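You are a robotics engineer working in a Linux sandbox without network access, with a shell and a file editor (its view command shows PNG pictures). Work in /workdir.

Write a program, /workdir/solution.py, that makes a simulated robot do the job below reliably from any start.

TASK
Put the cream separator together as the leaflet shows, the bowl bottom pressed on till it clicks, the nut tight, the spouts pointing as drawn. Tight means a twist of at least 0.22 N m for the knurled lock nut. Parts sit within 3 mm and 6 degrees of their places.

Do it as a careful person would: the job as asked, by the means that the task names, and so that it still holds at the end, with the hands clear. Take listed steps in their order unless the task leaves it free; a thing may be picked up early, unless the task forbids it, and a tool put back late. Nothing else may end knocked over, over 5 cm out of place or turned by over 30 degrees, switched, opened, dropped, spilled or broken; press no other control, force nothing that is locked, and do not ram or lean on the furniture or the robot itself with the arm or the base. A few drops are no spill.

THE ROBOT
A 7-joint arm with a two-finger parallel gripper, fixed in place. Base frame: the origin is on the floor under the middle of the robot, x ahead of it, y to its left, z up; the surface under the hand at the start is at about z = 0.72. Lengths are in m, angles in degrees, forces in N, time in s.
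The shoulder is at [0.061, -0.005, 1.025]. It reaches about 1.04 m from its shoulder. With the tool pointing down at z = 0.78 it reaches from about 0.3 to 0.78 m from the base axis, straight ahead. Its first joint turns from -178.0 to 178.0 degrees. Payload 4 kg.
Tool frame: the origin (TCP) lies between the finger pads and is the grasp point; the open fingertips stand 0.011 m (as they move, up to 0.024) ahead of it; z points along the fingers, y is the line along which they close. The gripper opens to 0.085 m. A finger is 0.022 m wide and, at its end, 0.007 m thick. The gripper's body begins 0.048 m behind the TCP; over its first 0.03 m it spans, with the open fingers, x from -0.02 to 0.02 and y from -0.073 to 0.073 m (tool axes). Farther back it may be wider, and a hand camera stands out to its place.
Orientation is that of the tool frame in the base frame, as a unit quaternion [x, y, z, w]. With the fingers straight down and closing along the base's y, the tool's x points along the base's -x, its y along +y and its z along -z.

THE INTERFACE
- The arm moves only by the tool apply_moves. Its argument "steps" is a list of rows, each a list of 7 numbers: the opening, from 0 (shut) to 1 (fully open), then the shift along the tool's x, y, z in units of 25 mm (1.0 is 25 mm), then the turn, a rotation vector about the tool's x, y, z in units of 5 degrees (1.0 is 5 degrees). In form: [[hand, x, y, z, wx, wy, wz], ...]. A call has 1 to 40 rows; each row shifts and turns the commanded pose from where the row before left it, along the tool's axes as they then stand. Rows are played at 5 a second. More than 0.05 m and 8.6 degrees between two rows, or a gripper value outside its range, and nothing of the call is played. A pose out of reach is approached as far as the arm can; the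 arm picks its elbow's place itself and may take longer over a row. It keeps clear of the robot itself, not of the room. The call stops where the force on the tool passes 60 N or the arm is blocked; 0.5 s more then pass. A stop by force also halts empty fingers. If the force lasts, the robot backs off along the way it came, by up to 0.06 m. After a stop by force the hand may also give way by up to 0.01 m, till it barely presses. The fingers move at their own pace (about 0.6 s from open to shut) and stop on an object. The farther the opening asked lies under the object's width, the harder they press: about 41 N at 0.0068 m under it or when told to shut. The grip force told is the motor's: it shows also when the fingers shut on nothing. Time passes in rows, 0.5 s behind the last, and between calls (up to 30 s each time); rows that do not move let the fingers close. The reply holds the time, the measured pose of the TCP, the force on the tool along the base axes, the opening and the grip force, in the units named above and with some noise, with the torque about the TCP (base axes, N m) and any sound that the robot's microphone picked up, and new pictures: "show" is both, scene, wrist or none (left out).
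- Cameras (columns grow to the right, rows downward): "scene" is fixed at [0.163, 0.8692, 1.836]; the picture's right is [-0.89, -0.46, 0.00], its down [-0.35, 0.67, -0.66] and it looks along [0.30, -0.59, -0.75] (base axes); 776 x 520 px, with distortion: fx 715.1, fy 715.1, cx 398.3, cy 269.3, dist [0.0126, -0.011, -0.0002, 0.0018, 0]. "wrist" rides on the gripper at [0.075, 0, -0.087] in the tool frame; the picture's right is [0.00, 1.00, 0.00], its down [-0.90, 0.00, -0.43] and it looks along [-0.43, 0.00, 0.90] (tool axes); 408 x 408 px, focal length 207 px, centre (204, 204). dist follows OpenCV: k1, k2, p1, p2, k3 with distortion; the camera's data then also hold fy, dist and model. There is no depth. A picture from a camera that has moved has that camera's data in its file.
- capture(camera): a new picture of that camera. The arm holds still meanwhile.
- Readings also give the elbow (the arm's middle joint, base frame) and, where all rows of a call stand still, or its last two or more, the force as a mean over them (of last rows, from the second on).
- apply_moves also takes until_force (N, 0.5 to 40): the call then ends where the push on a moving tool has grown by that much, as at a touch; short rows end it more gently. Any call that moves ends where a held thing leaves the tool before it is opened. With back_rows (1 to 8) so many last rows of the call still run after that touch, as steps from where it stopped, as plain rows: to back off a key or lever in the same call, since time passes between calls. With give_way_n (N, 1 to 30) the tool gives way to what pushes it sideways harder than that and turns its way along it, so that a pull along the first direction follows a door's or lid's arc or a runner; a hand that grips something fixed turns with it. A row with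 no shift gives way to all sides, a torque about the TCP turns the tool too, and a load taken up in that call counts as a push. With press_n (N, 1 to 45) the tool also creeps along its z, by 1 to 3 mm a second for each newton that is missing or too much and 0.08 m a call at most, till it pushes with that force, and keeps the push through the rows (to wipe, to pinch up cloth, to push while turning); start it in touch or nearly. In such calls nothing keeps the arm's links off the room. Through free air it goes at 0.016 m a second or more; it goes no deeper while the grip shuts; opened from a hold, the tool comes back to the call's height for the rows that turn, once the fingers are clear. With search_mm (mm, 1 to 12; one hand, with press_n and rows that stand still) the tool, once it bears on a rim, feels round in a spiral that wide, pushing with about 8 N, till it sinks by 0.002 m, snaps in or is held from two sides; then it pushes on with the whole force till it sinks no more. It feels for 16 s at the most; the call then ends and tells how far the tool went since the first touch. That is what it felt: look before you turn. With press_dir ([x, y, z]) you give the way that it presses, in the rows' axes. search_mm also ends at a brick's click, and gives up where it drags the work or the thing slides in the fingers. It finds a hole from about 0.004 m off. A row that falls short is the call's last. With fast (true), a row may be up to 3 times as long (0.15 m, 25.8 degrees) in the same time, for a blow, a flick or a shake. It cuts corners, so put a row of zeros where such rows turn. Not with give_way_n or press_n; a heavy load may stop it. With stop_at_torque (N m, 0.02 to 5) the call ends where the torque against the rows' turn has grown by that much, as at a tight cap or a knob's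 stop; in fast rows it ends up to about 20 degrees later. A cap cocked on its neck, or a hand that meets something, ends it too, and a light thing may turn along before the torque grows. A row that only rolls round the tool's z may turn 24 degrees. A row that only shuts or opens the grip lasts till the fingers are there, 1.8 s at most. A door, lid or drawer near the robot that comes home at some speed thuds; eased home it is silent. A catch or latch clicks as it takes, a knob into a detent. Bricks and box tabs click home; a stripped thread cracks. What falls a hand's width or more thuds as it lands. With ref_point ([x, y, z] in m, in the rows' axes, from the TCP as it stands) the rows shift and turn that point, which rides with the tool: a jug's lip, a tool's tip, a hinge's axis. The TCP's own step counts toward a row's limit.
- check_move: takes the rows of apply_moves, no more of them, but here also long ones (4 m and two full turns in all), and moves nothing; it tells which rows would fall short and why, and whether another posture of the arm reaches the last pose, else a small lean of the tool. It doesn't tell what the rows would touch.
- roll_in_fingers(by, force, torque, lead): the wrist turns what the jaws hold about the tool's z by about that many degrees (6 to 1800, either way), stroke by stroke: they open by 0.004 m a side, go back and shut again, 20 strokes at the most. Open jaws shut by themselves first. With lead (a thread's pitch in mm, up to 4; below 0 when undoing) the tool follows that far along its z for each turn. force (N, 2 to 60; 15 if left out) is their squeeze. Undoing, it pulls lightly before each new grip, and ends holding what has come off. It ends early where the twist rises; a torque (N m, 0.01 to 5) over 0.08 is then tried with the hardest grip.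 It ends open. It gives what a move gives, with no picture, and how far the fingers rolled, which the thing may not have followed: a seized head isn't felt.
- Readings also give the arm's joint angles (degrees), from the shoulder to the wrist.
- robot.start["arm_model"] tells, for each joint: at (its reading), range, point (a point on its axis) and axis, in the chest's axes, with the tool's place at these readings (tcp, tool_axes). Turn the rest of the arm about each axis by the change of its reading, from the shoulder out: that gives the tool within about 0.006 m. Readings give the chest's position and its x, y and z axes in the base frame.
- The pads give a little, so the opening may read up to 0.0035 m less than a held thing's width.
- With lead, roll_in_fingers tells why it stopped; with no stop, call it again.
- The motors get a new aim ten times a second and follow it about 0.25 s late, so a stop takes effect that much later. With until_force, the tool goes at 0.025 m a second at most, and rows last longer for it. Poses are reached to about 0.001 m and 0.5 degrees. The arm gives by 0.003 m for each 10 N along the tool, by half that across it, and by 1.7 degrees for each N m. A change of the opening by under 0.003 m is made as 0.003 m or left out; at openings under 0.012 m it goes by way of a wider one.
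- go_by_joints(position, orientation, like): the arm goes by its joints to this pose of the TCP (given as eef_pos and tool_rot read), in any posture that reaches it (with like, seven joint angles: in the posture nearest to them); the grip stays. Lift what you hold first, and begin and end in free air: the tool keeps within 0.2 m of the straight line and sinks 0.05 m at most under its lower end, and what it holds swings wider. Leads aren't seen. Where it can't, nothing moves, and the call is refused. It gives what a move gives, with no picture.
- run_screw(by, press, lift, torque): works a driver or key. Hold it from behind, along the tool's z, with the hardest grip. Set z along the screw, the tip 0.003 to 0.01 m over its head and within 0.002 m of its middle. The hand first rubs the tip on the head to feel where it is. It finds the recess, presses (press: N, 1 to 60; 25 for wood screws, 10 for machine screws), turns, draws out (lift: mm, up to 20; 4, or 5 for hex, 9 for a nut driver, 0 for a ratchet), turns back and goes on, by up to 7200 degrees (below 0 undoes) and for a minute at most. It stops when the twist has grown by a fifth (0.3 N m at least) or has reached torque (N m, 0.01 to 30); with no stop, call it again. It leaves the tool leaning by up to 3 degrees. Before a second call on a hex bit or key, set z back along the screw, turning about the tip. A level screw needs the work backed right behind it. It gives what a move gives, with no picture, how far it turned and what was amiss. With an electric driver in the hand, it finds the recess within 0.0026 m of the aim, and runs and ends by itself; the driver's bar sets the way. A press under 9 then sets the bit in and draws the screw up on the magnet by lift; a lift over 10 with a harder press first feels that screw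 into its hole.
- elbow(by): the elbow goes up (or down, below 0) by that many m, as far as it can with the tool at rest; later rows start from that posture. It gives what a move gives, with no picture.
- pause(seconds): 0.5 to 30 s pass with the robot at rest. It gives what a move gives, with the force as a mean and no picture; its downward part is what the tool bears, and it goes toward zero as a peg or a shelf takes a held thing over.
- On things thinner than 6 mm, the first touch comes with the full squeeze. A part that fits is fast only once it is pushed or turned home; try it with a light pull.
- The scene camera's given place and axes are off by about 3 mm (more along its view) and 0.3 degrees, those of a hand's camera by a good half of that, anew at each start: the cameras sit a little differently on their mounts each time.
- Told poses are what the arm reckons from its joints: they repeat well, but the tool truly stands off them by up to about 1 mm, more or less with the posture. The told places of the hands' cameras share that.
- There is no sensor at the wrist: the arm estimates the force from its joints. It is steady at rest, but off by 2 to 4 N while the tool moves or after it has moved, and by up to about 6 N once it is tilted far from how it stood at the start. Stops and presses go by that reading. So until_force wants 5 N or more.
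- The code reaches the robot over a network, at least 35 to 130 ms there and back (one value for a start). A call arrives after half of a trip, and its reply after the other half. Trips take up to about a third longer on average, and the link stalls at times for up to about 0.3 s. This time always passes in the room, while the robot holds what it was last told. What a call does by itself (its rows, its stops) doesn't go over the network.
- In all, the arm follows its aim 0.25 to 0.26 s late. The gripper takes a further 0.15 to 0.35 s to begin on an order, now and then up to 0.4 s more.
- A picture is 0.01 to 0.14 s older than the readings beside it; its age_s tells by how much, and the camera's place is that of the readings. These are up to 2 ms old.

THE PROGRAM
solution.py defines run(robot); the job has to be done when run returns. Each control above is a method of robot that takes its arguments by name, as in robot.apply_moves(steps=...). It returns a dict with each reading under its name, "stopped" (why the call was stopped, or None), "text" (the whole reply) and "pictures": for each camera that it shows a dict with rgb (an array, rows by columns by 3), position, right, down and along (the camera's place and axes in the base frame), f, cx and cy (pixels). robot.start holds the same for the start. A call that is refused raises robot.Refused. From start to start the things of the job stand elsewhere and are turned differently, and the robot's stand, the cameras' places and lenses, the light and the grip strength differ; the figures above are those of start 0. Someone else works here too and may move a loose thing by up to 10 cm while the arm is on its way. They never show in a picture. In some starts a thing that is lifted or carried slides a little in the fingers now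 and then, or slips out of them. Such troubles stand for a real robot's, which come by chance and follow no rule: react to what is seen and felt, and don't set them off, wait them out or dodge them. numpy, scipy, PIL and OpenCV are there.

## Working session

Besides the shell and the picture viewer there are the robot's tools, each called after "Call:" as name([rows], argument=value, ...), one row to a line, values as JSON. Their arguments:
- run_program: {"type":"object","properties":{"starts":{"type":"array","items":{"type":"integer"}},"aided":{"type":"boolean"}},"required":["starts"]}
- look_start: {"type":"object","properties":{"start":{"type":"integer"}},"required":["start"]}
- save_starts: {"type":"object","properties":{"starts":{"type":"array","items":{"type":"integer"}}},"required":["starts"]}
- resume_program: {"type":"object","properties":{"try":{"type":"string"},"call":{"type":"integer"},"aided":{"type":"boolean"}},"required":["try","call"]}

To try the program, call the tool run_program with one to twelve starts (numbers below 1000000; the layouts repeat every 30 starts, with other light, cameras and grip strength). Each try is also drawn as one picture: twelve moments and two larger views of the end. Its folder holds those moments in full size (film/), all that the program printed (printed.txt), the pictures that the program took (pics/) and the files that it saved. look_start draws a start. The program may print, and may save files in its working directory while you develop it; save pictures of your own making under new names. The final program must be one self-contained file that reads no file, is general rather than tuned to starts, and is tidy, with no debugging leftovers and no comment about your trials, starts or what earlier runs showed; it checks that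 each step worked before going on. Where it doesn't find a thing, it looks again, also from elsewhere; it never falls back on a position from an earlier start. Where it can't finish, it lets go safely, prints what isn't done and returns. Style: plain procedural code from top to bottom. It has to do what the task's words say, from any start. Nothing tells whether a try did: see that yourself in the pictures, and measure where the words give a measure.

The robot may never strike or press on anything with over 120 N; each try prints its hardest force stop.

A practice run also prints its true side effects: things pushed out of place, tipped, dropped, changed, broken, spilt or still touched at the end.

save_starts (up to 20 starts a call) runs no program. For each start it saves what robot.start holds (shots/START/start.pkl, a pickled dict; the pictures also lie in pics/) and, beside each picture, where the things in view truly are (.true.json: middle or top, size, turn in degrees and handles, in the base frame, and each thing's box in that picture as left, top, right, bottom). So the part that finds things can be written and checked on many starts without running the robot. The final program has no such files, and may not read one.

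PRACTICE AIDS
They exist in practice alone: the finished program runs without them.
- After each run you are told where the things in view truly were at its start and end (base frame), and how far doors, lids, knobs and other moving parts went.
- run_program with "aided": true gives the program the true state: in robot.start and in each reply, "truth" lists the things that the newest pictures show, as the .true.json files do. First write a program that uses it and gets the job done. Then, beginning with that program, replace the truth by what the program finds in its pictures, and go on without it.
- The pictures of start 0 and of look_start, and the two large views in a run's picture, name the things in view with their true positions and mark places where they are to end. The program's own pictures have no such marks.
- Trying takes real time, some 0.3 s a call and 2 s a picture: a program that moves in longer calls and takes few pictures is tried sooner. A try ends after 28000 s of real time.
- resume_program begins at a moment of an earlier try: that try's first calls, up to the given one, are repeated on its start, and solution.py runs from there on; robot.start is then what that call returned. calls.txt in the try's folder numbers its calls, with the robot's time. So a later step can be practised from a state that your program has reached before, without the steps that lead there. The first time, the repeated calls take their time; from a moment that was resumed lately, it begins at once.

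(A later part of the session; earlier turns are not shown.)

```bash
cd /workdir/dev; cat src/a_head.py src/b_shapes.py src/c_geom.py src/d_vision.py
```

```text
"""Assembles the cream separator as its leaflet shows.

Every part is described by its turned profile. The parts are found by fitting
their edges to pictures, taken in the order of the leaflet, measured in the
hand, set down by feel, and checked in their seats before the next one follows.
"""
import cv2
import numpy as np
from scipy.ndimage import maximum_filter
from scipy.optimize import linear_sum_assignment
from scipy.spatial.transform import Rotation

MM = 0.001
UP = np.array([0.0, 0.0, 1.0])
DOWN = np.diag([1.0, -1.0, -1.0, 1.0])          # turns an upright frame into a tool that points down
TABLE = 0.72                                    # height of the table
TRAY = 0.007                                    # thickness of the mats
WALL = 0.6                                      # how far the wall's curtain is to the right of the base
SHOULDER = np.array([0.061, -0.005, 1.025])
WRIST = 0.31                                    # from the TCP back to the wrist
SPAN = 0.085                                    # the gripper's full opening
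CELL = 0.003                                    # mesh of the grid on which parts are searched for
FAINT = 0.01                                    # slope of brightness at which an edge begins to count
SEEN = 0.35                                     # share of its edges that a picture has to show of a part

STATE = {}


# The parts, in mm from the middle of their feet. "solid" is the cross-section (radius, height),
# "rims" are circular edges (radius, height), "walls" are cylinders (radius, from, to), "lines"
# are straight edges, and "tints" are circles (radius, height) of a known colour. The first two
# rims are searched for with the foot between the heights "feet"; some parts start on a "rack".
PARTS = {
    "base": dict(
        solid=[(0, 0), (56, 0), (51.5, 78), (43.2, 78), (43.2, 86), (4.3, 86), (4.3, 99), (3, 100), (0, 100)],
        rims=[(51.6, 77.8), (43.2, 85.8), (43.3, 78), (3.2, 100), (4.6, 86.2)], walls=[(4.3, 87, 98)],
        lines=[((-66, -74, 7), (66, -74, 7)), ((-66, 74, 7), (66, 74, 7)),
               ((-66, -74, 7), (-66, 74, 7)), ((66, -74, 7), (66, 74, 7))],
        tints=[(20, 86, "red"), (35, 86, "red")], mark=((61, -22, 47), (61, 22, 47), "black"), feet=(0, 0)),
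    "bowl bottom": dict(
        solid=[(0, 0), (28, 0), (31, 9.3), (14.5, 20.4), (7.7, 20.4), (7.7, 71), (6.5, 72), (3.5, 72), (3.5, 40),
               (0, 40)],
        rims=[(31.1, 9.3), (3.5, 71.8), (14.6, 20.4), (6.6, 71.8)], walls=[(7.7, 22, 70)],
        tints=[(22, 16, "steel"), (1.5, 72, "dark")], feet=(0, 8)),
    "rubber ring": dict(
        solid=[(26.3, 1), (28.4, 0), (30.5, 1), (30.5, 3), (28.4, 4), (26.3, 3)],
        rims=[(30.6, 1.8), (26, 2)],
        tints=[(28.4, 3, "rubber"), (20, 3, "green")], feet=(15, 15), rack=15),
    "cone disc": dict(
        solid=[(8.4, 8.5), (25, 0), (25, 2), (8.4, 10.5)],
        rims=[(25.1, 0.9), (8.4, 10.3)],
        tints=[(17, 6, "steel"), (2, 14, "green")], feet=(18, 18), rack=18),
    "top disc": dict(
        solid=[(8.2, 8.5), (25, 0), (25, 2), (11.3, 10), (11.3, 21.4), (8.2, 21.4)],
        rims=[(25.1, 1.6), (8, 21.4), (11.4, 21.4)], walls=[(11.3, 12, 20)],
        tints=[(18, 6, "white")], feet=(0, 18), rack=18),
    "bowl hood": dict(
        solid=[(27, 0), (30, 0), (30, 25.3), (15.6, 40), (15.6, 45.6), (11.3, 45.6), (11.3, 37), (27, 24)],
        rims=[(30.1, 25.2), (11.2, 45.6), (15.6, 45.4), (30, 0)], walls=[(30, 1, 24)],
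        tints=[(22, 34, "steel"), (5, 46, "dark")], feet=(0, 8)),
    "lock nut": dict(
        solid=[(7.8, 0), (15.7, 0), (15.7, 11), (14.5, 12), (7.8, 12)],
        rims=[(15.7, 11), (7.7, 12), (15.7, 0.8)], walls=[(15.7, 1, 11)],
        tints=[(11.5, 12, "brass"), (3, 12, "dark")], feet=(0, 8)),
    "skim milk spout": dict(
        solid=[(44, 0), (47.7, 0), (47.7, 54), (55, 54), (55, 77), (51.5, 77), (51.5, 59), (38, 59),
               (27, 73.2), (23.2, 73.2), (35, 56), (44, 56)],
        rims=[(55.2, 76.7), (51.4, 76.4), (23.2, 73), (27.2, 73.2), (47.7, 0), (54.8, 54.5)],
        walls=[(55, 55, 76), (47.7, 1, 52)],
        lines=[((57, -13, 70), (121, -9, 58)), ((57, 13, 70), (121, 9, 58))],
        tints=[(44, 60, "blue"), (32, 67, "blue")], mark=((66, 0, 66), (114, 0, 58), "blue"), feet=(0, 8)),
    "cream spout": dict(
        solid=[(46, 0), (50, 0), (50, 5), (55, 5), (55, 29), (51.5, 29), (51.5, 10), (35.7, 10), (23.2, 23.2),
               (19.2, 23.2), (33, 7), (46, 7)],
        rims=[(55.3, 29), (51.3, 28.6), (19.1, 23), (23.4, 23.2), (35.7, 10), (54.5, 5.6)], walls=[(55.1, 6, 28)],
        lines=[((57, -10, 22), (121, -6, 10)), ((57, 10, 22), (121, 6, 10))],
        tints=[(29, 17, "yellow")], mark=((66, 0, 19), (114, 0, 10), "yellow"), feet=(0, 8)),
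    "float chamber": dict(
        solid=[(2.5, 0), (50, 0), (50, 6), (55, 6), (55, 35), (51.5, 35), (51.5, 10), (33, 10), (33, 15),
               (30, 15), (30, 10), (2.5, 10)],
        rims=[(55.3, 35), (51.3, 34.4), (2.6, 9.9), (33, 15.3), (55, 6.4)], walls=[(55.1, 7, 34)],
        tints=[(15, 10, "steel")], feet=(0, 8)),
    "float": dict(
        solid=[(0, 0), (28, 0), (28, 14), (8, 15), (8, 17), (0, 17)],
        rims=[(27.8, 13.8), (27.6, 1.2)], walls=[(27.9, 2, 13)],
        tints=[(18, 15, "orange"), (4, 17, "orange")], feet=(0, 8)),
    "milk tank": dict(
        solid=[(5.5, 0), (50, 0), (50, 5), (58, 6), (74, 22), (80.5, 82), (76.8, 82), (70, 24), (55, 9), (11, 9),
               (8.5, 20.5), (5.5, 20.5)],
        rims=[(81, 82), (76.4, 82), (5.5, 20.5)],
        tints=[(35, 9, "steel"), (2, 20.5, "dark")], feet=(0, 8)),
    "tap pin": dict(
        solid=[(0, 0), (4, 0), (4, 13), (9.6, 13), (9.6, 16), (4, 21), (4, 79), (9.6, 80), (9.6, 97), (0, 97)],
        rims=[(9.6, 95.5), (9.4, 79.5), (9.8, 15)], walls=[(9.6, 81, 94), (4, 22, 78)],
        tints=[(5, 97, "black"), (2, 60, "black"), (2, 35, "black")], feet=(6, 9), rack=8),
    "peg": dict(solid=[(0, 0), (12, 0), (12, 32), (0, 32)], rims=[(12, 32)]),
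    "rails": dict(solid=[(0, 0), (38, 0), (38, 15), (0, 15)], rims=[(38, 15)]),
    "finger pads": dict(
        solid=[(0, 0)], rims=[],
        lines=[((x, side * y, z), (u, side * v, w)) for side in (-1, 1) for x, y, z, u, v, w in (
            (-11, 42.8, 5, -11, 42.8, -21), (-10, 41.3, 7, 11, 40.9, 7),
            (11.3, 41, 7, 11.3, 50, 7), (11, 44, 7, 11, 44, -24))]),
}

# The parts in the order of the leaflet.
ORDER = ["bowl bottom", "rubber ring"] + 6 * ["cone disc"] + [
    "top disc", "bowl hood", "lock nut", "skim milk spout", "cream spout", "float chamber", "float",
    "milk tank", "tap pin"]

# The room that a part takes, as upright cylinders (offset along x, radius, from, to), where one is too coarse.
BULK = {
    "base": [(0, 57, 0, 86), (0, 5, 0, 100), (0, 90, 0, 9), (40, 38, 0, 50)],
    "bowl bottom": [(0, 31, 0, 20), (0, 8, 0, 72)],
    "top disc": [(0, 25, 0, 8), (0, 12, 0, 22)],
    "skim milk spout": [(0, 56, 0, 77), (66, 14, 54, 72), (88, 14, 52, 68), (110, 14, 48, 64)],
    "cream spout": [(0, 56, 0, 29), (66, 12, 6, 24), (88, 12, 4, 20), (110, 14, 0, 16)],
}

# How the parts are held, in mm: by a stretch of that "width", across the middle or on a "wall" of that
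# radius, with the fingertips at one of the heights "tips". The jaws open by "play" and shut by "squeeze".
GRIPS = {
    "bowl bottom": dict(width=15.4, tips=(22,), play=14, squeeze=9),
    "rubber ring": dict(width=6, wall=28.4, tips=(-2.5, 0.8), play=7, squeeze=6),
    "cone disc": dict(width=50, tips=(-7, -3, 0.6), play=10, squeeze=9),
    "top disc": dict(width=22, tips=(12,), play=14, squeeze=9),
    "bowl hood": dict(width=60, tips=(8, 14), play=10, squeeze=9),
    "lock nut": dict(width=32, tips=(2.5, 6), play=10, squeeze=9),
    "skim milk spout": dict(width=4, wall=53, tips=(62,), play=10, squeeze=4),
    "cream spout": dict(width=4, wall=53, tips=(13,), play=10, squeeze=4),
    "float chamber": dict(width=4, wall=53, tips=(15,), play=12, squeeze=4),
    "float": dict(width=56, tips=(3, 7.5), play=9, squeeze=9),
    "milk tank": dict(width=5, wall=78, tips=(58,), play=16, squeeze=5),
    "tap pin": dict(width=19, tips=(78,), play=14, squeeze=9),
}

# Where the parts go: the part that takes them, the height of their feet over the table in mm when they
# are seated and when they begin to fit closely, the "floor" that the fingertips have to stay over, and
# which way they point from the base's front.
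SEATS = {
    "bowl bottom": dict(on="base", height=87.7, mouth=100, floor=0),
    "rubber ring": dict(on="bowl bottom", height=96.5, mouth=121, floor=119.5),
    "cone disc": dict(on="bowl bottom", height=100, mouth=152, floor=102),
    "top disc": dict(on="bowl bottom", height=120.6, mouth=152, floor=0),
    "bowl hood": dict(on="bowl bottom", height=100.3, mouth=123, floor=0),
    "lock nut": dict(on="bowl bottom", height=157, mouth=160, floor=0),
    "skim milk spout": dict(on="base", height=78, mouth=90, floor=0, points=-90),
    "cream spout": dict(on="skim milk spout", height=147.7, mouth=155, floor=0, points=0),
    "float chamber": dict(on="cream spout", height=170, mouth=177, floor=0),
    "float": dict(on="float chamber", height=179.8, mouth=186, floor=187),
    "milk tank": dict(on="float chamber", height=199.5, mouth=205, floor=0),
    "tap pin": dict(on="milk tank", height=207, mouth=220, floor=0),
}
DISC_STEP = 3.45                                # by so many mm each cone disc sits over the one before
NUT_TRAVEL, NUT_PITCH = 11, 2                   # mm that the nut goes down its thread, in all and with each turn
NUT_TWIST = 0.35                                # N m

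# Ranges of log(red / green), log(blue / green) and log(brightness).
TINTS = dict(
    black=((-0.3, -0.2, -9), (0.3, 0.5, -0.7)), dark=((-9, -9, -9), (9, 9, -0.6)),
    blue=((-2, 0.25, -9), (-0.35, 1, 1)), brass=((0.05, -1.6, -1.4), (0.5, -0.6, 1)),
    green=((-0.7, -0.2, -1.5), (-0.1, 0.05, 1)), orange=((0.18, -1.5, -0.4), (0.7, -0.25, 1)),
    red=((0.45, -0.2, -1.3), (1.4, 0.15, 1)), rubber=((0.22, -0.35, -1), (0.9, 0, 1)),
    steel=((-0.12, -0.08, -1.2), (0.08, 0.08, 1)), white=((-0.07, -0.07, -0.3), (0.07, 0.07, 1)),
    yellow=((0, -1.6, -9), (0.35, -0.35, 1)))

# The leaflet: its width, and how far back and up its upper edge lies from the lower one.
SHEET = (0.42, 0.177, 0.238)
def rot(vector):
    return cv2.Rodrigues(np.asarray(vector, float))[0]


def rot_z(degrees):
    return rot(UP * np.radians(degrees))


def rotvec(matrix):
    return Rotation.from_matrix(matrix).as_rotvec()


def pose(position=(0, 0, 0), axes=np.eye(3)):
    frame = np.eye(4)
    frame[:3, :3], frame[:3, 3] = axes, position
    return frame


def inverse(frame):
    return pose(-frame[:3, :3].T @ frame[:3, 3], frame[:3, :3].T)


def apply(frame, points):
    return points @ frame[:3, :3].T + frame[:3, 3]


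def shifted(frame, by):
    return pose(frame[:3, 3] + by, frame[:3, :3])


def wrap(degrees):
    return (degrees + 180) % 360 - 180


def heading(frame):
    return np.degrees(np.arctan2(frame[1, 0] - frame[0, 1], frame[0, 0] + frame[1, 1]))


def lean(frame):
    return np.degrees(np.arccos(np.clip(frame[2, 2], -1, 1)))


def apart(a, b):
    return np.linalg.norm(a[:2, 3] - b[:2, 3])


def circle(radius, height, count):
    angle = np.linspace(0, 2 * np.pi, count, endpoint=False)
    return np.c_[radius * np.cos(angle), radius * np.sin(angle), np.full(count, height)]


def fingertip(width):
    """How far the fingertips stand ahead of the TCP at this opening."""
    return np.sqrt(0.0571 ** 2 - (width / 2 - 0.0049) ** 2) - 0.0325


def hand_boxes(width):
    """Pads, finger links and body of the gripper as boxes (low and high corner) in the tool frame."""
    tip, gap = fingertip(width), width / 2
    boxes = [((-0.02, -0.073, -0.1), (0.02, 0.073, -0.053))]
    for half, near, far, back, front in ((0.0112, 0, 0.0075, 0.042, 0), (0.0112, 0, 0.015, 0.05, 0.022),
                                         (0.0135, 0.005, 0.036, 0.075, 0.046)):
        boxes.append(((-half, gap + near, tip - back), (half, gap + far, tip - front)))
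        boxes.append(((-half, -gap - far, tip - back), (half, -gap - near, tip - front)))
    return np.array(boxes)


def prepare_parts():
    """Adds to each part its size, a raster of its cross-section and points along its edges."""
    for name, part in PARTS.items():
        solid = np.array(part["solid"], float)
        part["bulk"] = BULK.get(name, [(0, solid[:, 0].max(), 0, solid[:, 1].max())])
        part["radius"], part["height"] = solid.max(0) * MM
        raster = np.zeros((300, 200), np.uint8)
        cv2.fillPoly(raster, [np.int32(np.round(solid * 2 + [0, 4]))], 1)
        part["raster"] = cv2.erode(raster, np.ones((3, 3), np.uint8)) > 0
        points, along = [], []
        for radius, height in part["rims"]:
            ring = circle(radius, height, int(np.clip(2.4 * radius, 16, 96)))
            points.append(ring)
            along.append(np.cross(UP, ring) / radius)
        for a, b in np.array(part.get("lines", []), float):
            length = np.linalg.norm(b - a)
            points.append(np.linspace(a, b, int(np.clip(length / 3, 9, 30)))[1:-1])
            along.append(np.tile((b - a) / length, (len(points[-1]), 1)))
        part["edge"] = np.concatenate([np.full(len(p), i) for i, p in enumerate(points)])
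        part["points"], part["along"] = np.vstack(points) * MM, np.vstack(along)


def make_view(picture, tool=None, width=None):
    """A picture with its camera; a wrist picture also has the hand that hides part of it."""
    axes = np.array([picture["right"], picture["down"], picture["along"]], float).T
    rgb = np.asarray(picture["rgb"], np.float32) / 255
    tone = cv2.GaussianBlur(0.7 * np.arcsin(np.sqrt(0.04 + 0.92 * rgb)), (0, 0), 0.7)
    return dict(told=pose(picture["position"], Rotation.from_matrix(axes).as_matrix()), tool=tool, width=width,
                rgb=rgb, tone=tone, dx=cv2.Scharr(tone, -1, 1, 0) / 32, dy=cv2.Scharr(tone, -1, 0, 1) / 32,
                focal=np.array([picture["f"], picture.get("fy", picture["f"])]),
                centre=np.array([picture["cx"], picture["cy"]]) - 0.5, dist=picture.get("dist"))


def camera(view):
    return view["told"] if view["tool"] is None else view["told"] @ STATE["mount"]


def project(view, points):
    local = apply(inverse(camera(view)), points)
    xy = local[..., :2] / np.maximum(local[..., 2:], 0.01)
    if view["dist"] is not None:
        k1, k2, p1, p2, k3 = view["dist"]
        x, y = np.clip(xy[..., 0], -2, 2), np.clip(xy[..., 1], -2, 2)
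        r2 = x * x + y * y
        gain = 1 + r2 * (k1 + r2 * (k2 + r2 * k3))
        xy = np.stack([x * gain + 2 * p1 * x * y + p2 * (r2 + 2 * x * x),
                       y * gain + 2 * p2 * x * y + p1 * (r2 + 2 * y * y)], -1)
    return xy * view["focal"] + view["centre"]


def sample(image, pixels):
    return cv2.remap(image, pixels.astype(np.float32), None, cv2.INTER_LINEAR, borderMode=cv2.BORDER_REPLICATE)


def behind_part(name, frame, points, eye):
    """Which points the part, standing at this frame, hides from the eye."""
    part = PARTS[name]
    start = apply(inverse(frame), points)
    way = apply(inverse(frame), eye) - start
    way /= np.linalg.norm(way, axis=1, keepdims=True)
    middle = ((UP * part["height"] / 2 - start) * way).sum(1)
    size = np.hypot(part["radius"], part["height"] / 2)
    first, last = np.maximum(middle - size, 1.5 * MM), np.maximum(middle + size, 1.5 * MM)
    steps = first[:, None] + (last - first)[:, None] * np.linspace(0, 1, 48) ** 1.5
    ray = start[:, None] + way[:, None] * steps[..., None]
    column = np.minimum(np.hypot(ray[..., 0], ray[..., 1]) * 2000 + 0.5, 199).astype(int)
    row = np.clip(ray[..., 2] * 2000 + 4.5, 0, 299).astype(int)
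    return part["raster"][row, column].any(1)


def in_sight(view, points):
    """Which points lie in the picture and are not hidden by the gripper."""
    pixels = project(view, points)
    rows, columns = view["rgb"].shape[:2]
    free = (pixels > 3).all(1) & (pixels < [columns - 4, rows - 4]).all(1)
    if view["tool"] is None:
        return free
    eye = apply(inverse(view["tool"]), camera(view)[:3, 3])
    way = apply(inverse(view["tool"]), points) - eye + 1e-9
    for low, high in hand_boxes(view["width"]):
        a, b = (low - 1.2 * MM - eye) / way, (high + 1.2 * MM - eye) / way
        free &= np.minimum(a, b).max(1) > np.minimum(np.maximum(a, b).min(1), 1)
    return free & (pixels[:, 1] < 0.8 * rows)


def visible_edges(name, frame, view, cover=(), lines_only=False):
    """Points on the part's edges and outline that this view shows, their directions and edge numbers."""
    part = PARTS[name]
    eye = camera(view)[:3, 3]
    x, y, _ = apply(inverse(frame), eye)
    points, along, edge = [part["points"]], [part["along"]], [part["edge"]]
    for number, (radius, low, high) in enumerate(part.get("walls", [])):
        if np.hypot(x, y) > 1.3 * radius * MM:
            heights = np.linspace(low, high, int((high - low) / 3) + 2)
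            for side in (-1, 1):
                angle = np.arctan2(y, x) + side * np.arccos(radius * MM / np.hypot(x, y))
                points.append((np.outer(heights, UP) + radius * np.array([np.cos(angle), np.sin(angle), 0])) * MM)
                along.append(np.tile(UP, (len(heights), 1)))
                edge.append(np.full(len(heights), -1 - number))
    points, along, edge = np.vstack(points), np.vstack(along), np.concatenate(edge)
    world = apply(frame, points)
    free = in_sight(view, world) & (edge >= len(part["rims"]) if lines_only else True)
    for other, place in [(name, frame), *cover]:
        if free.any():
            free[free] = ~behind_part(other, place, world[free], eye)
    return points[free], along[free], edge[free]


def edge_profiles(name, frame, view, offsets, cover, lines_only=False):
    """The edge strength across each visible edge point, and how the point moves with the part's pose."""
    points, along, edge = visible_edges(name, frame, view, cover, lines_only)
    if len(points) < 8:
        return None
    world = apply(frame, points)
    pixels = project(view, world)
    tangent = project(view, apply(frame, points + along * 1e-4)) - pixels
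    tangent /= np.linalg.norm(tangent, axis=1, keepdims=True) + 1e-12
    normal = tangent[:, ::-1] * [1, -1]
    across = pixels[:, None] + normal[:, None] * offsets[:, None]
    dx, dy = sample(view["dx"], across), sample(view["dy"], across)
    crossing = np.linalg.norm(dx * normal[:, None, :1] + dy * normal[:, None, 1:], axis=2)
    running = np.linalg.norm(dx * tangent[:, None, :1] + dy * tangent[:, None, 1:], axis=2)
    slope = np.stack([((project(view, world + step) - pixels) * normal).sum(1) for step in np.eye(3) * 1e-4], 1) * 1e4
    arm = world - apply(frame, UP * PARTS[name]["height"] / 2)
    return dict(points=points, edge=edge, pixels=pixels, normal=normal, crossing=crossing, view=view,
                strength=np.maximum(crossing - 1.5 * running, 0), slope=np.c_[slope, np.cross(arm, slope)])


def moved(name, frame, change):
    middle = apply(frame, UP * PARTS[name]["height"] / 2)
    turn = rot(change[3:])
    return pose(middle + change[:3] + turn @ (frame[:3, 3] - middle), turn @ frame[:3, :3])


def nearest_edges(profile, offsets):
    """For each point the offset in pixels of the nearest edge, and the trust in it."""
    crossing = profile["crossing"]
    peak = np.zeros(crossing.shape, bool)
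    peak[:, 1:-1] = (crossing[:, 1:-1] >= crossing[:, :-2]) & (crossing[:, 1:-1] > crossing[:, 2:])
    trust = peak * profile["strength"] / (profile["strength"] + FAINT)
    best = np.clip((trust * np.exp(-offsets ** 2 / 3)).argmax(1), 1, len(offsets) - 2)
    rows = np.arange(len(best))
    before, at, after = crossing[rows, best - 1], crossing[rows, best], crossing[rows, best + 1]
    between = np.clip(0.5 * (before - after) / np.minimum(before - 2 * at + after, -1e-9), -0.5, 0.5)
    return offsets[best] + between * (offsets[1] - offsets[0]), trust[rows, best]


def fit(name, guess, views, shift=3, rise=2, tilt=2, spin=0, cover=()):
    """Fits the part to the views from a guess that is off by about so many mm and degrees.

    Gives the pose, the share of its visible edges that the pictures bear out, and the matched edges.
    """
    spread = np.r_[np.array([shift, shift, rise]) * MM, np.radians([tilt, tilt, spin])] + 1e-6
    random = np.random.default_rng(0)
    frame, total = guess, np.zeros(6)
    for scale in (1.0, 0.3):
        offsets = np.arange(-14, 14.1, 0.5)
        profiles = [p for p in (edge_profiles(name, frame, view, offsets, cover) for view in views) if p]
        if not profiles:
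            return guess, 0.0, []
        strength = np.vstack([p["strength"] for p in profiles])
        slope = np.vstack([p["slope"] for p in profiles])
        keep = random.permutation(len(slope))[:500]
        strength, slope = strength[keep] / (strength[keep] + 2 * FAINT), slope[keep]
        mean, sigma = np.zeros(6), spread * scale
        for blur in (2.5, 2, 1.5, 1, 0.5)[0 if scale == 1 else 2:]:
            table = cv2.GaussianBlur(strength, (0, 1), blur * scale ** 0.5)
            trials = mean + sigma * random.normal(size=(400, 6))
            trials[0] = mean
            index = np.clip(np.rint(trials @ slope.T * 2) + len(offsets) // 2, 0, len(offsets) - 1).astype(int)
            merit = table[np.arange(len(slope)), index].mean(1) - 0.004 * (((total + trials) / spread) ** 2).sum(1)
            best = trials[np.argsort(-merit)[:20]]
            mean, sigma = best[:6].mean(0), best.std(0) + 0.05 * spread * scale
        frame, total = moved(name, frame, mean), total + mean
    offsets = np.arange(-2.5, 2.6, 0.5)
    for _ in range(3):
        profiles = [p for p in (edge_profiles(name, frame, view, offsets, cover) for view in views) if p]
        if not profiles:
            return guess, 0.0, []
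        for profile in profiles:
            profile["miss"], profile["trust"] = nearest_edges(profile, offsets)
        slope, miss, trust = (np.concatenate([p[key] for p in profiles]) for key in ("slope", "miss", "trust"))
        change = np.zeros(6)
        for _ in range(4):
            weight = trust / (1 + ((miss - slope @ change) / 0.6) ** 2)
            change = np.linalg.solve(slope.T @ (slope * weight[:, None]) + np.diag(spread ** -2),
                                     slope.T @ (weight * miss) - total / spread ** 2)
        frame, total = moved(name, frame, change), total + change
    return frame, float(np.mean(trust * np.exp(-(miss - slope @ change) ** 2))), profiles


def calibrate(views):
    """Finds how the wrist camera sits on its mount from where it sees the open finger pads."""
    mounts = np.array([inverse(view["tool"]) @ view["told"] for view in views])
    told = pose(mounts[:, :3, 3].mean(0), Rotation.from_matrix(mounts[:, :3, :3]).mean().as_matrix())
    in_tool = [dict(view, tool=None, told=told) for view in views]
    starts = [pose(told[:3, 2] * depth) for depth in (-0.005, 0, 0.005)]
    pads, score, _ = max((fit("finger pads", start, in_tool, 3, 3, 0) for start in starts), key=lambda f: f[1])
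    STATE["eye"] = inverse(pads) @ told
    STATE["mount"] = inverse(told) @ STATE["eye"]
    return score
```

```bash
cd /workdir/dev; cat src/e_find.py src/f_arm.py
```

```text
def likeness(rgb, tint):
    """From 0 to 1, how well these colours pass for the tint."""
    shade = np.log(rgb + 0.02)
    shade = np.stack([shade[..., 0] - shade[..., 1], shade[..., 2] - shade[..., 1], shade.max(-1)], -1)
    return np.exp(-(((shade - np.clip(shade, *TINTS[tint])) / [0.08, 0.1, 0.25]) ** 2).sum(-1))


def colours_at(points, views, cover):
    """The colours that the views show at those of these points that nothing hides."""
    colours = [np.zeros((0, 3))]
    for view in views:
        free = in_sight(view, points)
        for name, frame in cover:
            free &= ~behind_part(name, frame, points, camera(view)[:3, 3])
        colours.append(sample(view["rgb"], project(view, points)[None])[0][free])
    return np.vstack(colours)


def tint_match(name, frame, views):
    match = 1.0
    for radius, height, tint in PARTS[name]["tints"]:
        colours = colours_at(apply(frame, circle(radius, height + 0.5, 24) * MM), views, [(name, frame)])
        match *= 0.4 + 0.6 * likeness(np.median(colours, 0), tint) if len(colours) > 3 else 0.8
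    return match


def turned_to_mark(name, frame, views):
    """Turns a part that is not round about its axis till its lines and its mark agree with the views."""
    part = PARTS[name]
    mark = np.linspace(*part["mark"][:2], 9) * MM
    merits = []
    for angle in range(0, 360, 3):
        turned = frame @ pose(axes=rot_z(angle))
        colours = colours_at(apply(turned, mark), views, [(name, frame)])
        match = (likeness(colours, part["mark"][2]).sum() + 1) / (len(colours) + 4)
        edges = [np.zeros(10)]
        for view in views if match > 0.2 else []:
            profile = edge_profiles(name, turned, view, np.arange(-2.0, 2.1), [], lines_only=True)
            edges += [profile["strength"].max(1)] if profile else []
        edges = np.concatenate(edges)
        merits.append((np.mean(edges / (edges + 2 * FAINT)) * (0.3 + match), angle))
    return fit(name, frame @ pose(axes=rot_z(max(merits)[1])), views, 1, 1, 1, 3)[:2]


def scan(views, corner, size):
    """What the views show in each cell of a box: its colour, and a quadratic form that tells edges by direction."""
    rows, columns, layers = np.int32(np.array(size) / CELL)
    flat = np.dstack([*np.meshgrid(np.arange(rows), np.arange(columns), indexing="ij"), np.zeros((rows, columns))])
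    cells = np.zeros((layers, rows * columns, 10), np.float32)
    for view in views:
        field = ((view["dx"] + 1j * view["dy"]) ** 2).sum(2)
        field /= abs(field) + (1.5 * FAINT) ** 2
        image = np.dstack([cv2.GaussianBlur(np.dstack([field.real, field.imag]), (0, 0), 0.7), view["rgb"]])
        to_box = (inverse(corner) @ camera(view))[:3, :3].T
        for layer in range(layers):
            points = apply(corner, (flat.reshape(-1, 3) + UP * layer) * CELL)
            local = apply(inverse(camera(view)), points)
            shown = np.nonzero((abs(local[:, :2]) < local[:, 2:]).all(1) & (local[:, 2] > 0.05))[0]
            shown = shown[in_sight(view, points[shown])]
            local, (column, row) = local[shown], np.int32(np.rint(project(view, points[shown]))).T
            cosine, sine = image[row, column, :2].T[..., None]
            a, b = (to_box[i] - local[:, i:i + 1] / local[:, 2:] * to_box[2] for i in (0, 1))
            form = (cosine * (paired(b, b) - paired(a, a)) - sine * (paired(a, b) + paired(b, a)))
            form *= 2 / (a * a + b * b).sum(1, keepdims=True)
            weight = (local * local).sum(1, keepdims=True) ** -2.5
            cells[layer, shown] += weight * np.c_[form, image[row, column, 2:], np.ones(len(shown))]
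    cells = (cells[..., :9] / (cells[..., 9:] + 20)).reshape(layers, rows, columns, 9)
    return dict(corner=corner, views=views, edges=cells[..., :6].copy(), rgb=cells[..., 6:].copy())


def paired(a, b):
    return a[..., [0, 1, 2, 0, 0, 1]] * b[..., [0, 1, 2, 1, 2, 2]]


def leanings(tilts):
    """Orientations that lean by these angles to all sides."""
    return [rot_z(side) @ rot([0, np.radians(tilt), 0]) @ rot_z(-side) for tilt in tilts
            for side in np.linspace(0, 360, int(np.clip(tilt / 1.5, 1, 24)), endpoint=False)]


def likely_poses(name, box, feet, tilts, count):
    """The poses in the box, with the foot between these heights, where rims and colour are most like the part's."""
    part = PARTS[name]
    low, high = (int((height - box["corner"][2, 3]) / CELL + 0.5) for height in feet)

    def around(cells, point):
        x, y, z = np.int32(np.rint(point * MM / CELL))
        z = np.clip(z, -low, len(cells) - high - 1)
        return cells[low + z:high + z + 1], (-x, -y)

    tinted = np.float32(likeness(box["rgb"], part["tints"][0][2]))
    spots = np.vstack([circle(radius, height, 6) for radius, height, tint in part["tints"]
                       if tint == part["tints"][0][2]])
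    rims = [circle(*part["rims"][0], 20), circle(*part["rims"][1], 10)]
    along = np.vstack([np.cross(UP, rim) / np.hypot(*rim[0, :2]) for rim in rims])
    turns, merits, layers = leanings(tilts), [], []
    for turn in turns:
        edges = colour = 0
        for point, way in zip(np.vstack(rims) @ turn.T, along @ turn.T):
            cells, shift = around(box["edges"], point)
            edges += np.roll(cells @ np.float32(paired(way, way) * [1, 1, 1, 2, 2, 2]), shift, (1, 2))
        for point in spots @ turn.T:
            colour += np.roll(*around(tinted, point), (1, 2))
        merit = (edges / len(along) + 0.05) * (0.3 + 0.7 * np.minimum(1.3 * colour / len(spots), 1))
        merits.append(merit.max(0))
        layers.append(merit.argmax(0))
    merit, turn = np.max(merits, 0), np.argmax(merits, 0)
    peaks = sorted(zip(*np.nonzero(merit == maximum_filter(merit, 7))), key=lambda cell: -merit[cell])[:count]
    return [box["corner"] @ pose(np.array([*cell, low + layers[turn[cell]][cell]]) * CELL, turns[turn[cell]])
            for cell in peaks]


def candidates(name, box, feet=None, tilts=(0, 9, 18)):
    """Poses at which the box may hold this part, each with a merit from 0 to 1."""
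    feet = feet or TABLE + np.array(PARTS[name]["feet"]) * MM
    found = []
    for guess in likely_poses(name, box, feet, tilts, 12 if name in ("cone disc", "top disc", "tap pin") else 6):
        showing = [view for view in box["views"] if in_sight(view, apply(guess, PARTS[name]["points"])).mean() > 0.3]
        showing.sort(key=lambda view: apart(camera(view), guess))
        level = pose(apply(guess, UP * PARTS[name]["height"] / 2) - UP * PARTS[name]["height"] / 2)
        frame, score = max((fit(name, start, showing[:4], 3, 3, tilt)[:2] for start, tilt in ((level, 2), (guess, 6))),
                           key=lambda result: result[1])
        match = tint_match(name, frame, showing[:3])
        if "mark" in PARTS[name] and score * match > 0.25:
            frame, score = turned_to_mark(name, frame, showing[:4])
        astray = max(abs(frame[2, 3] - np.clip(frame[2, 3], *feet)) - 0.005, 0)
        found.append((score * match * np.exp(-(astray / 0.005) ** 2), frame))
    return [(merit, frame) for merit, frame in found if merit > 0.25]


def find_parts(names, box):
    """Shares out the round things in the box among these parts; gives each one's pose, or None."""
    places = []
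    entries = [(merit, name, frame) for name in dict.fromkeys(names) for merit, frame in candidates(name, box)]
    for merit, name, frame in sorted(entries, key=lambda entry: -entry[0]):
        for place in places:
            first, (_, there) = next(iter(place.items()))
            if apart(frame, there) < 0.9 * max(PARTS[name]["radius"], PARTS[first]["radius"]):
                place.setdefault(name, (merit, frame))
                break
        else:
            places.append({name: (merit, frame)})
    merits = np.array([[place.get(name, [0])[0] for place in places] + [0.01] * len(names) for name in names])
    chosen = linear_sum_assignment(merits, maximize=True)[1]
    return [places[i][name][1] if i < len(places) else None for name, i in zip(names, chosen)]


def find_leaflet(views, base):
    """The middle of the leaflet's lower edge, with x to its back, from where white paper borders on darker things."""
    width, back, up = SHEET
    corners = np.array([(0, -width / 2, 0), (0, width / 2, 0), (back, width / 2, up), (back, -width / 2, up)])
    sides = list(zip(corners, np.roll(corners, -1, 0)))
    outline = np.vstack([np.linspace(a, b, 12)[1:-1] for a, b in sides])
    inward = np.repeat([corners.mean(0) - (a + b) / 2 for a, b in sides], 10, 0)
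    inward /= np.linalg.norm(inward, axis=1, keepdims=True)
    papers = []
    for view in views:
        paper = cv2.morphologyEx(cv2.blur(view["rgb"].min(2), (3, 3)), cv2.MORPH_CLOSE, np.ones((7, 7)))
        paper[int(len(paper) * (1 if view["tool"] is None else 0.56)):] = np.nan
        paper[0] = paper[-1] = paper[:, 0] = paper[:, -1] = np.nan
        papers.append(paper)
    random = np.random.default_rng(0)
    trials = random.uniform([-0.45, -0.5, -0.6], [-0.1, 0.5, 0.6], (20000, 3))
    for band in (0.025, 0.015, 0.01, 0.006, 0.004):
        points = np.vstack([outline + band * inward, outline - band * inward])
        turned = np.exp(1j * (trials[:, 2:] + np.pi)) * (points[:, 0] + 1j * points[:, 1])
        local = np.dstack([turned.real + trials[:, :1], turned.imag + trials[:, 1:2], 0 * turned.real + points[:, 2]])
        merit = 0
        for view, paper in zip(views, papers):
            inner, outer = np.split(sample(paper, project(view, apply(base, local))), 2, 1)
            merit += np.nansum(np.clip(inner - outer, -0.12, 0.12) * inner, 1) * (3 if view["tool"] is None else 1)
        best = trials[np.argsort(-merit)[:60]]
        trials = np.vstack([best, best.repeat(40, 0) + random.normal(size=(2400, 3)) * band / 2 * [1, 1, 4]])
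    return base @ pose([*best[0, :2], 0], rot_z(180 + np.degrees(best[0, 2])))
def arm_at(angles):
    """The tool's pose at these joint angles, and a point on each joint's axis with that axis."""
    model = STATE["robot"].start["arm_model"]
    frame, points, axes = pose(STATE["reading"]["chest position"]), [], []
    for angle, at, point, axis in zip(angles, model["at"], np.array(model["point"]), np.array(model["axis"])):
        points.append(apply(frame, point))
        axes.append(frame[:3, :3] @ axis)
        turn = rot(axis / np.linalg.norm(axis) * np.radians(angle - at))
        frame = frame @ pose(point - turn @ point, turn)
    return frame @ pose(model["tcp"], np.transpose(model["tool_axes"])), np.array(points), np.array(axes)


def joints_for(target):
    """Joint angles that reach this pose with the elbow up, or None."""
    reach = np.linalg.norm(apply(target, -WRIST * UP) - SHOULDER)
    if not 0.27 < reach < 0.722:
        return None
    angles = np.array([bearing(target), 35, 0, 75, 0, 65, wrap(heading(target @ DOWN) - bearing(target))])
    for _ in range(40):
        frame, points, axes = arm_at(angles)
        error = np.r_[target[:3, 3] - frame[:3, 3], 0.3 * rotvec(target[:3, :3] @ frame[:3, :3].T)]
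        if np.linalg.norm(error) < 3e-4:
            angles = wrap(angles)
            low, high = np.transpose(STATE["robot"].start["arm_model"]["range"])
            return angles if (angles > low + 4).all() and (angles < high - 4).all() else None
        slope = np.r_[np.cross(axes, frame[:3, 3] - points).T, 0.3 * axes.T] * [1, 1, 0, 1, 1, 1, 1]
        step = np.degrees(slope.T @ np.linalg.solve(slope @ slope.T + 1e-4 * np.eye(6), error))
        angles = angles + step * min(1, 25 / abs(step).max())
    return None


def bearing(frame):
    """The direction in which the shoulder sees this place."""
    return np.degrees(np.arctan2(frame[1, 3] - SHOULDER[1], frame[0, 3] - SHOULDER[0]))


def hand_over(place, tilt=0, turn=0):
    """The tool at this place with the camera on its outer side, leaning outward and turned by so much."""
    return pose(place, rot_z(bearing(pose(place))) @ rot([0, -np.radians(tilt), 0]) @ rot_z(turn)) @ DOWN


def in_reach(frame):
    """The same pose, drawn in towards the shoulder or pushed out from it as far as the arm needs."""
    outward = rot_z(bearing(frame))[:, 0]
    for shift in sorted(np.arange(-0.3, 0.15, 0.02), key=abs):
        if joints_for(shifted(frame, outward * shift)) is not None:
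            return shifted(frame, outward * shift)
    return None


def hand_balls(width):
    """Balls (x, y, z, radius) in the tool frame that fill the fingers, the gripper, its camera and the wrist."""
    tip, gap = fingertip(width) / MM, width / 2 / MM
    finger = [(x, gap + 3.7, tip - back, 4) for x in (-7.5, 0, 7.5) for back in (3.7, 11, 19)]
    finger += [(x, gap + 8, tip - 30, 8) for x in (-4, 4)]
    finger += [(0, gap + 19, tip - 46, 14), (0, 0.55 * gap + 36, tip - 65, 14), (0, 50, -82, 18)]
    body = [(0, 0, -88, 38), (0, 0, -125, 42), (80, 0, -97, 34), (45, 0, -128, 30)]
    body += [(0, 0, z, 48) for z in (-170, -210, -250, -290)]
    return np.array(finger + [(x, -y, z, r) for x, y, z, r in finger] + body) * MM


def part_balls(name, grip):
    """Small balls in the tool frame around a part that the hand holds."""
    rings = [circle(radius, height, 16) + [x, 0, 0] for x, radius, low, high in PARTS[name]["bulk"]
             for height in (low, (low + high) / 2, high)]
    points = apply(grip, np.vstack(rings) * MM)
    return np.c_[points, np.full(len(points), MM)]


def clearance(tools, balls, skip=()):
    """How near these balls come to the leaflet, the wall and the things, at each of these poses of the tool."""
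    tools = np.asarray(tools)
    centres = np.einsum("pij,nj->pni", tools[:, :3, :3], balls[:, :3]) + tools[:, None, :3, 3]
    gap = np.where(balls[:, 3] > 0.01, centres[..., 2] - TABLE - TRAY, 1.0)
    for thing in STATE["things"] + STATE["racks"]:
        if thing["frame"] is not None and not any(thing is other for other in skip):
            x, y, z = np.moveaxis(apply(inverse(thing["frame"]), centres), 2, 0) / MM
            for offset, radius, low, high in PARTS[thing["name"]]["bulk"]:
                out, over = np.hypot(x - offset, y) - radius, np.maximum(low - z, z - high)
                distance = np.hypot(np.maximum(out, 0), np.maximum(over, 0)) + np.minimum(np.maximum(out, over), 0)
                gap = np.minimum(gap, distance * MM)
    if STATE["leaflet"] is not None:
        width, back, up = SHEET
        x, y, z = np.moveaxis(apply(inverse(STATE["leaflet"]), centres), 2, 0)
        gap = np.minimum(gap, np.max([(z * back - x * up) / np.hypot(back, up), abs(y) - width / 2, z - up], 0) - 0.008)
        gap = np.minimum(gap, WALL - apply(inverse(STATE["table"]), centres)[..., 1])
    return (gap - balls[:, 3]).min(1)


def call(control, **arguments):
    """Uses one of the robot's controls and keeps its reading."""
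    STATE["reading"] = getattr(STATE["robot"], control)(**arguments)
    return STATE["reading"]


def tool():
    return pose(STATE["reading"]["eef_pos"], Rotation.from_quat(STATE["reading"]["tool_rot"]).as_matrix())


def look():
    reading = call("apply_moves", steps=[[STATE["opening"], 0, 0, 0, 0, 0, 0]], show="wrist")
    return make_view(reading["pictures"]["wrist"], tool(), reading["width"])


def set_opening(width):
    STATE["opening"] = float(np.clip(width / SPAN, 0, 1))
    return call("apply_moves", steps=[[STATE["opening"], 0, 0, 0, 0, 0, 0]] * 2)


def move(target, pace=0.03, **options):
    """Goes straight to this pose in rows of at most this length; tells why it was stopped, or None."""
    for _ in range(2):
        start = STATE["aim"]
        way, turn = target[:3, 3] - start[:3, 3], rotvec(start[:3, :3].T @ target[:3, :3])
        count = int(min(max(np.linalg.norm(way) / pace, np.degrees(np.linalg.norm(turn)) / 6), 39)) + 1
        rows = [[STATE["opening"], *(way @ start[:3, :3] @ rot(turn * i / count) / count / 0.025),
                 *(np.degrees(turn) / count / 5)] for i in range(count)]
        stopped = call("apply_moves", steps=np.array(rows).tolist(), **options)["stopped"]
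        share = np.clip((tool() - start)[:3, 3] @ way / (way @ way + 1e-12), 0, 1) if stopped else 1
        STATE["aim"] = pose(start[:3, 3] + share * way, start[:3, :3] @ rot(share * turn))
        if np.linalg.norm((tool() - STATE["aim"])[:3, 3]) < 0.004:
            break
        STATE["aim"] = tool()
        if stopped:
            break
    return stopped


def feel(control, **arguments):
    """Uses a control that finds its own way, and goes on from where it ends."""
    reading = call(control, **arguments)
    STATE["aim"] = tool()
    return reading


def swing(target, angles):
    orientation = Rotation.from_matrix(target[:3, :3]).as_quat()
    stopped = call("go_by_joints", position=target[:3, 3].tolist(), orientation=orientation.tolist(),
                   like=angles.tolist())["stopped"]
    STATE["aim"] = tool() if stopped else target
    return stopped


def travel(target):
    """Goes to a pose in free air by the lowest way that is clear; tells why it was stopped, or None."""
    held = STATE["held"]
    balls, skip = hand_balls(STATE["reading"]["width"]), []
    if held:
        balls, skip = np.vstack([balls, part_balls(held["name"], STATE["grip"])]), [held]
    start, ways = tool(), []
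    enough = min(0.025, *(clearance([start, target], balls, skip) - 0.002))
    for height in (0, 0.9, 0.96, 1.02, 1.08, 1.14, 1.2):
        stops = [in_reach(shifted(end, UP * (height - end[2, 3]))) for end in (start, target)
                 if height > end[2, 3] + 0.01] + [target]
        angles = [None if stop is None else joints_for(stop) for stop in stops]
        if all(a is not None for a in angles):
            legs = zip([STATE["reading"]["joint angles"]] + angles, angles)
            path = [arm_at(q)[0] for a, b in legs for q in np.linspace(a, b, 25)[1:]]
            ways.append((clearance(path, balls, skip).min(), stops, angles))
            if ways[-1][0] > enough:
                break
    gap, stops, angles = max(ways, key=lambda way: way[0], default=(-1, [], []))
    if gap < min(enough, 0.003) - 0.003:
        return "no clear way"
    for stop, like in zip(stops, angles):
        stopped = swing(stop, like)
        if stopped:
            return stopped
    return None
```

```bash
cd /workdir/dev; cat src/g_plan.py src/h_look.py
```

```text
def thing_named(name):
    return next(thing for thing in STATE["things"] if thing["name"] == name)


def tower():
    """The base and the parts that are on it."""
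    return [thing for thing in STATE["things"] if thing["done"]]


def tower_top():
    return max(thing["frame"][2, 3] + PARTS[thing["name"]]["height"] for thing in tower())


def seat_of(thing):
    """Where the part belongs, as the separator now stands."""
    seat = SEATS[thing["name"]]
    discs = sum(other["name"] == thing["name"] and other is not thing for other in tower())
    place = [*thing_named(seat["on"])["frame"][:2, 3], TABLE + (seat["height"] + discs * DISC_STEP) * MM]
    return pose(place, rot_z(heading(thing_named("base")["frame"]) + seat.get("points", 0)))


def hold(name, tips, tilt, side):
    """The tool's pose in the frame of a part that it holds."""
    grip = GRIPS[name]
    contact = np.array([-np.clip(tilt / 4, -5, 5) * MM, 0, fingertip(grip["width"] * MM)])
    place = np.array([0, side * grip.get("wall", 0), tips]) * MM
    return pose(place, rot([0, -np.radians(tilt), 0])) @ DOWN @ pose(-contact)


def crowding(gap):
    """The cost of passing things this closely."""
    return np.where(gap < 0.001, 30 - gap / MM, 6 * np.maximum(1 - gap / 0.02, 0) ** 2)


def plan_seating(thing, held):
    """How to turn the seat's frame for a part held in this way: the cost and the turn, or None."""
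    seat = seat_of(thing)
    over = max(tower_top() - seat[2, 3], 0) + 0.035
    turns = [0] if "points" in SEATS[thing["name"]] else np.arange(0, 360, 15) + bearing(seat) - heading(seat)
    tools = np.array([seat @ pose(axes=rot_z(turn)) @ held for turn in turns])
    costs = crowding(clearance(tools, hand_balls(GRIPS[thing["name"]]["width"] * MM), tower() + [thing]))
    costs = costs + [(wrap(heading(at @ DOWN) - bearing(at)) / 90) ** 2 for at in tools]
    for i in np.argsort(costs):
        if all(joints_for(shifted(tools[i], UP * rise)) is not None for rise in (0, over)):
            return costs[i], turns[i]
    return None


def ground_gap(thing, tools, width, views):
    """How far the fingertips stay over the table, or over a mat where the views show no wood."""
    corners = np.array([(x, side * (width / 2 + out), fingertip(GRIPS[thing["name"]]["width"] * MM))
                        for x in (-0.0115, 0.0115) for side in (-1, 1) for out in (-0.004, 0.009)])
    points = np.vstack([apply(at, corners) for at in tools])
    spots = np.c_[points[:, :2], np.full(len(points), TABLE + TRAY)]
    votes = np.zeros(len(points))
    for view in views if points[:, 2].min() < TABLE + TRAY + 0.003 else []:
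        free = in_sight(view, spots) & ~behind_part(thing["name"], thing["frame"], spots, camera(view)[:3, 3])
        colours = sample(view["rgb"], project(view, spots)[None])[0] + 0.02
        votes += free * np.sign(colours[:, 0] / colours[:, 1] - 1.04)
    return (points[:, 2] - TABLE - TRAY * (votes <= 0)).reshape(len(tools), -1).min(1)


def racks_under(thing):
    return [rack for rack in STATE["racks"] if apart(rack["frame"], thing["frame"]) < 0.007]


def plan_grip(thing, views):
    """The tool's pose, in the part's frame, that suits best both taking the part and seating it, or None."""
    name, frame = thing["name"], thing["frame"]
    grip = GRIPS[name]
    width = (grip["width"] + grip["play"]) * MM
    racks = racks_under(thing)
    least, best = 36, None
    for tilt in (0, 10, 20, 30, -15):
        for rank, tips in enumerate(grip["tips"]):
            for side in (1, -1) if "wall" in grip else (1,):
                if least < abs(tilt) / 5 + 2 * rank:
                    continue
                holds = np.array([pose(axes=rot_z(turn)) @ hold(name, tips, tilt, side) for turn in range(0, 360, 10)])
                tools = frame @ holds
                gap = np.min([clearance(frame @ pose(UP * rise) @ holds, hand_balls(width), [thing] + racks)
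                              for rise in (0, 0.03, 0.06)], 0)
                costs = crowding(gap) + crowding(8 * ground_gap(thing, tools, width, views)) + abs(tilt) / 5 + 2 * rank
                costs += [(wrap(heading(at @ DOWN) - bearing(at)) / 110) ** 2 for at in tools]
                if any(rack["name"] == "rails" for rack in racks):
                    costs += 60 * (tools[:, :3, 1] @ STATE["table"][:3, 1]) ** 2
                for failed in thing["failed"]:
                    costs += 4 * np.maximum(tools[:, :3, 0] @ failed[:3, 0], 0) ** 8
                for i in np.argsort(costs):
                    if costs[i] >= least:
                        break
                    if all(joints_for(shifted(tools[i], UP * rise)) is not None for rise in (0, 0.07)):
                        seating = plan_seating(thing, holds[i])
                        if seating and costs[i] + seating[0] < least:
                            least, best = costs[i] + seating[0], holds[i]
    return best
def cover_for(thing):
    """The other things near this one, which may hide some of it."""
    return [(other["name"], other["frame"]) for other in STATE["things"]
            if other is not thing and other["frame"] is not None and apart(other["frame"], thing["frame"]) < 0.15]


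def look_from(place, tilt=0):
    target = in_reach(hand_over(place, tilt))
    return [look()] if target is not None and travel(target) is None else []


def sweep(shift=0.0):
    """Pictures of the whole table, in two rows from its right to its left."""
    views = []
    for front, right, tilt in ((0.15, -0.13, 0), (0.15, -0.38, 0), (-0.02, -0.36, 15), (-0.04, -0.1, 15),
                               (-0.04, 0.12, 15), (-0.02, 0.33, 15), (0.15, 0.35, 0), (0.15, 0.11, 0)):
        views += look_from(apply(STATE["table"], np.array([front + shift, right - shift, 0.27])), tilt)
    return views


def note_racks():
    """Notes the pegs and rails that the parts start on; the grid of pegs has a spare one in its far corner."""
    for thing in STATE["things"]:
        frame, rack = thing["frame"], PARTS[thing["name"]].get("rack")
        if rack and frame is not None and abs(frame[2, 3] - TABLE - rack * MM) < 0.006:
            name = "rails" if thing["name"] == "rubber ring" else "peg"
            STATE["racks"].append(dict(name=name, frame=pose([*frame[:2, 3], TABLE])))
    discs = [thing["frame"] for thing in STATE["things"] if thing["name"] == "cone disc" and thing["frame"] is not None]
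    if discs:
        corner = np.min([(inverse(STATE["table"]) @ frame)[:2, 3] for frame in discs], 0)
        STATE["racks"].append(dict(name="peg", frame=STATE["table"] @ pose([*corner, 0])))


def survey():
    """Finds the base, then looks over the table around it and finds the leaflet and the parts."""
    views, base = [], None
    for x, y in ((0.45, 0.1), (0.45, -0.15), (0.35, 0.35), (0.55, 0.0), (0.35, -0.3)):
        views += look_from([x, y, 1.03], 8)
        if views:
            calibrate(views)
            base, = find_parts(["base"], views)
        if base is not None:
            break
    else:
        return "the base was not found"
    STATE["table"] = pose([*base[:2, 3], TABLE], rot_z(heading(base)))
    for shift in (0, 0.06):
        views += sweep(shift)
        calibrate(views)
        frames = find_parts(["base"] + ORDER, views)
        STATE["leaflet"] = find_leaflet(views, STATE["table"])
        if all(frame is not None for frame in frames):
            break
    for thing, frame in zip(STATE["things"], frames):
        thing["frame"] = frame
    if frames[0] is None:
        thing_named("base")["frame"] = base
    STATE["survey"] = views
    note_racks()
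    return None


def compare(name, guess, views, narrow, wide, cover=()):
    """Fits the part where it is expected and also freely: the better pose, its score, and whether it was expected."""
    spin = 2 * ("mark" in PARTS[name])
    near, near_score, _ = fit(name, guess, views, *narrow, spin, cover)
    free, free_score, _ = max((fit(name, guess, views, *np.multiply(wide, scale), spin, cover) for scale in (0.4, 1)),
                              key=lambda result: result[1])
    return (near, near_score, True) if near_score > free_score - 0.07 else (free, free_score, False)


def refit_lying(thing, views, shift, tilt):
    """Fits a thing that lies about; takes it to lie level on the table, a mat or its rack if that fits as well."""
    name = thing["name"]
    frame, score, _ = fit(name, thing["frame"], views, shift, 2, tilt, 2 * ("mark" in PARTS[name]), cover_for(thing))
    level = min(TABLE + np.array([0, TRAY, PARTS[name].get("rack", 0) * MM]), key=lambda z: abs(z - frame[2, 3]))
    guess = pose([*frame[:2, 3], level], rot_z(heading(frame)))
    flat, flat_score, _ = fit(name, guess, views, 1.5, 0.2, 0.2, "mark" in PARTS[name], cover_for(thing))
    if max(score, flat_score) > SEEN:
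        thing["frame"] = flat if flat_score > score - 0.04 else frame
    return max(score, flat_score) > SEEN


def refit_held(view):
    """Measures where the held part sits in the hand."""
    thing = STATE["held"]
    frame, score, _ = compare(thing["name"], view["tool"] @ STATE["grip"], [view], (1, 0.8, 0.4), (3, 6, 8))
    if score > 0.3:
        thing["frame"], STATE["grip"] = frame, inverse(view["tool"]) @ frame
    return score > 0.3


def refit_support(support, view):
    """Measures the part of the separator that is to take the held one."""
    cover = [(STATE["held"]["name"], view["tool"] @ STATE["grip"])] + cover_for(support)
    level = pose(support["frame"][:3, 3], rot_z(heading(support["frame"])))
    frame, score, _ = fit(support["name"], level, [view], 2, 0.2, 0.1, 2 * ("mark" in PARTS[support["name"]]), cover)
    if score > SEEN:
        support["frame"] = frame
    return score > SEEN


def look_around(place, height):
    """Pictures of a place from three sides."""
    views = []
    for back, left in ((-0.05, 0), (0.02, -0.09), (0.02, 0.09)):
        views += look_from([*place[:2], height] + rot_z(bearing(pose(place))) @ [back, left, 0], 8)
    return views


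def find_tower():
    """Looks for the separator after it has been moved, and moves all its parts along."""
    mark = [thing for thing in tower() if PARTS[thing["name"]]["radius"] > 0.05][-1]
    old = mark["frame"]
    for look_again in (lambda: look_around(old[:3, 3], tower_top() + 0.16), sweep):
        merit, frame = max(candidates(mark["name"], look_again(), old[2, 3]), key=lambda c: c[0], default=(0, None))
        if merit > 0.25:
            turn = wrap(heading(frame) - heading(old)) * ("mark" in PARTS[mark["name"]])
            change = pose([*frame[:2, 3], 0], rot_z(turn)) @ pose([*-old[:2, 3], 0])
            for thing in tower():
                thing["frame"] = change @ thing["frame"]
            return True
    return False


def find_again(thing):
    """Looks for a part near where it was last, then all over the table."""
    name, last = thing["name"], thing["frame"]
    thing["frame"] = None
    others = [other for other in STATE["things"] if other["frame"] is not None]
    set_opening(SPAN)
    for shift in (None, 0.03, -0.03) if last is not None else (0.03, -0.03):
        views = look_around(last[:3, 3], 0.96) if shift is None else sweep(shift)
        found = [(merit, frame) for merit, frame in candidates(name, views) if merit > 0.25 and all(
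            apart(frame, other["frame"]) > 0.8 * PARTS[other["name"]]["radius"] for other in others)]
        if found:
            thing["frame"] = max(found, key=lambda c: c[0])[1]
            STATE["survey"] += views
            return True
    return False
```

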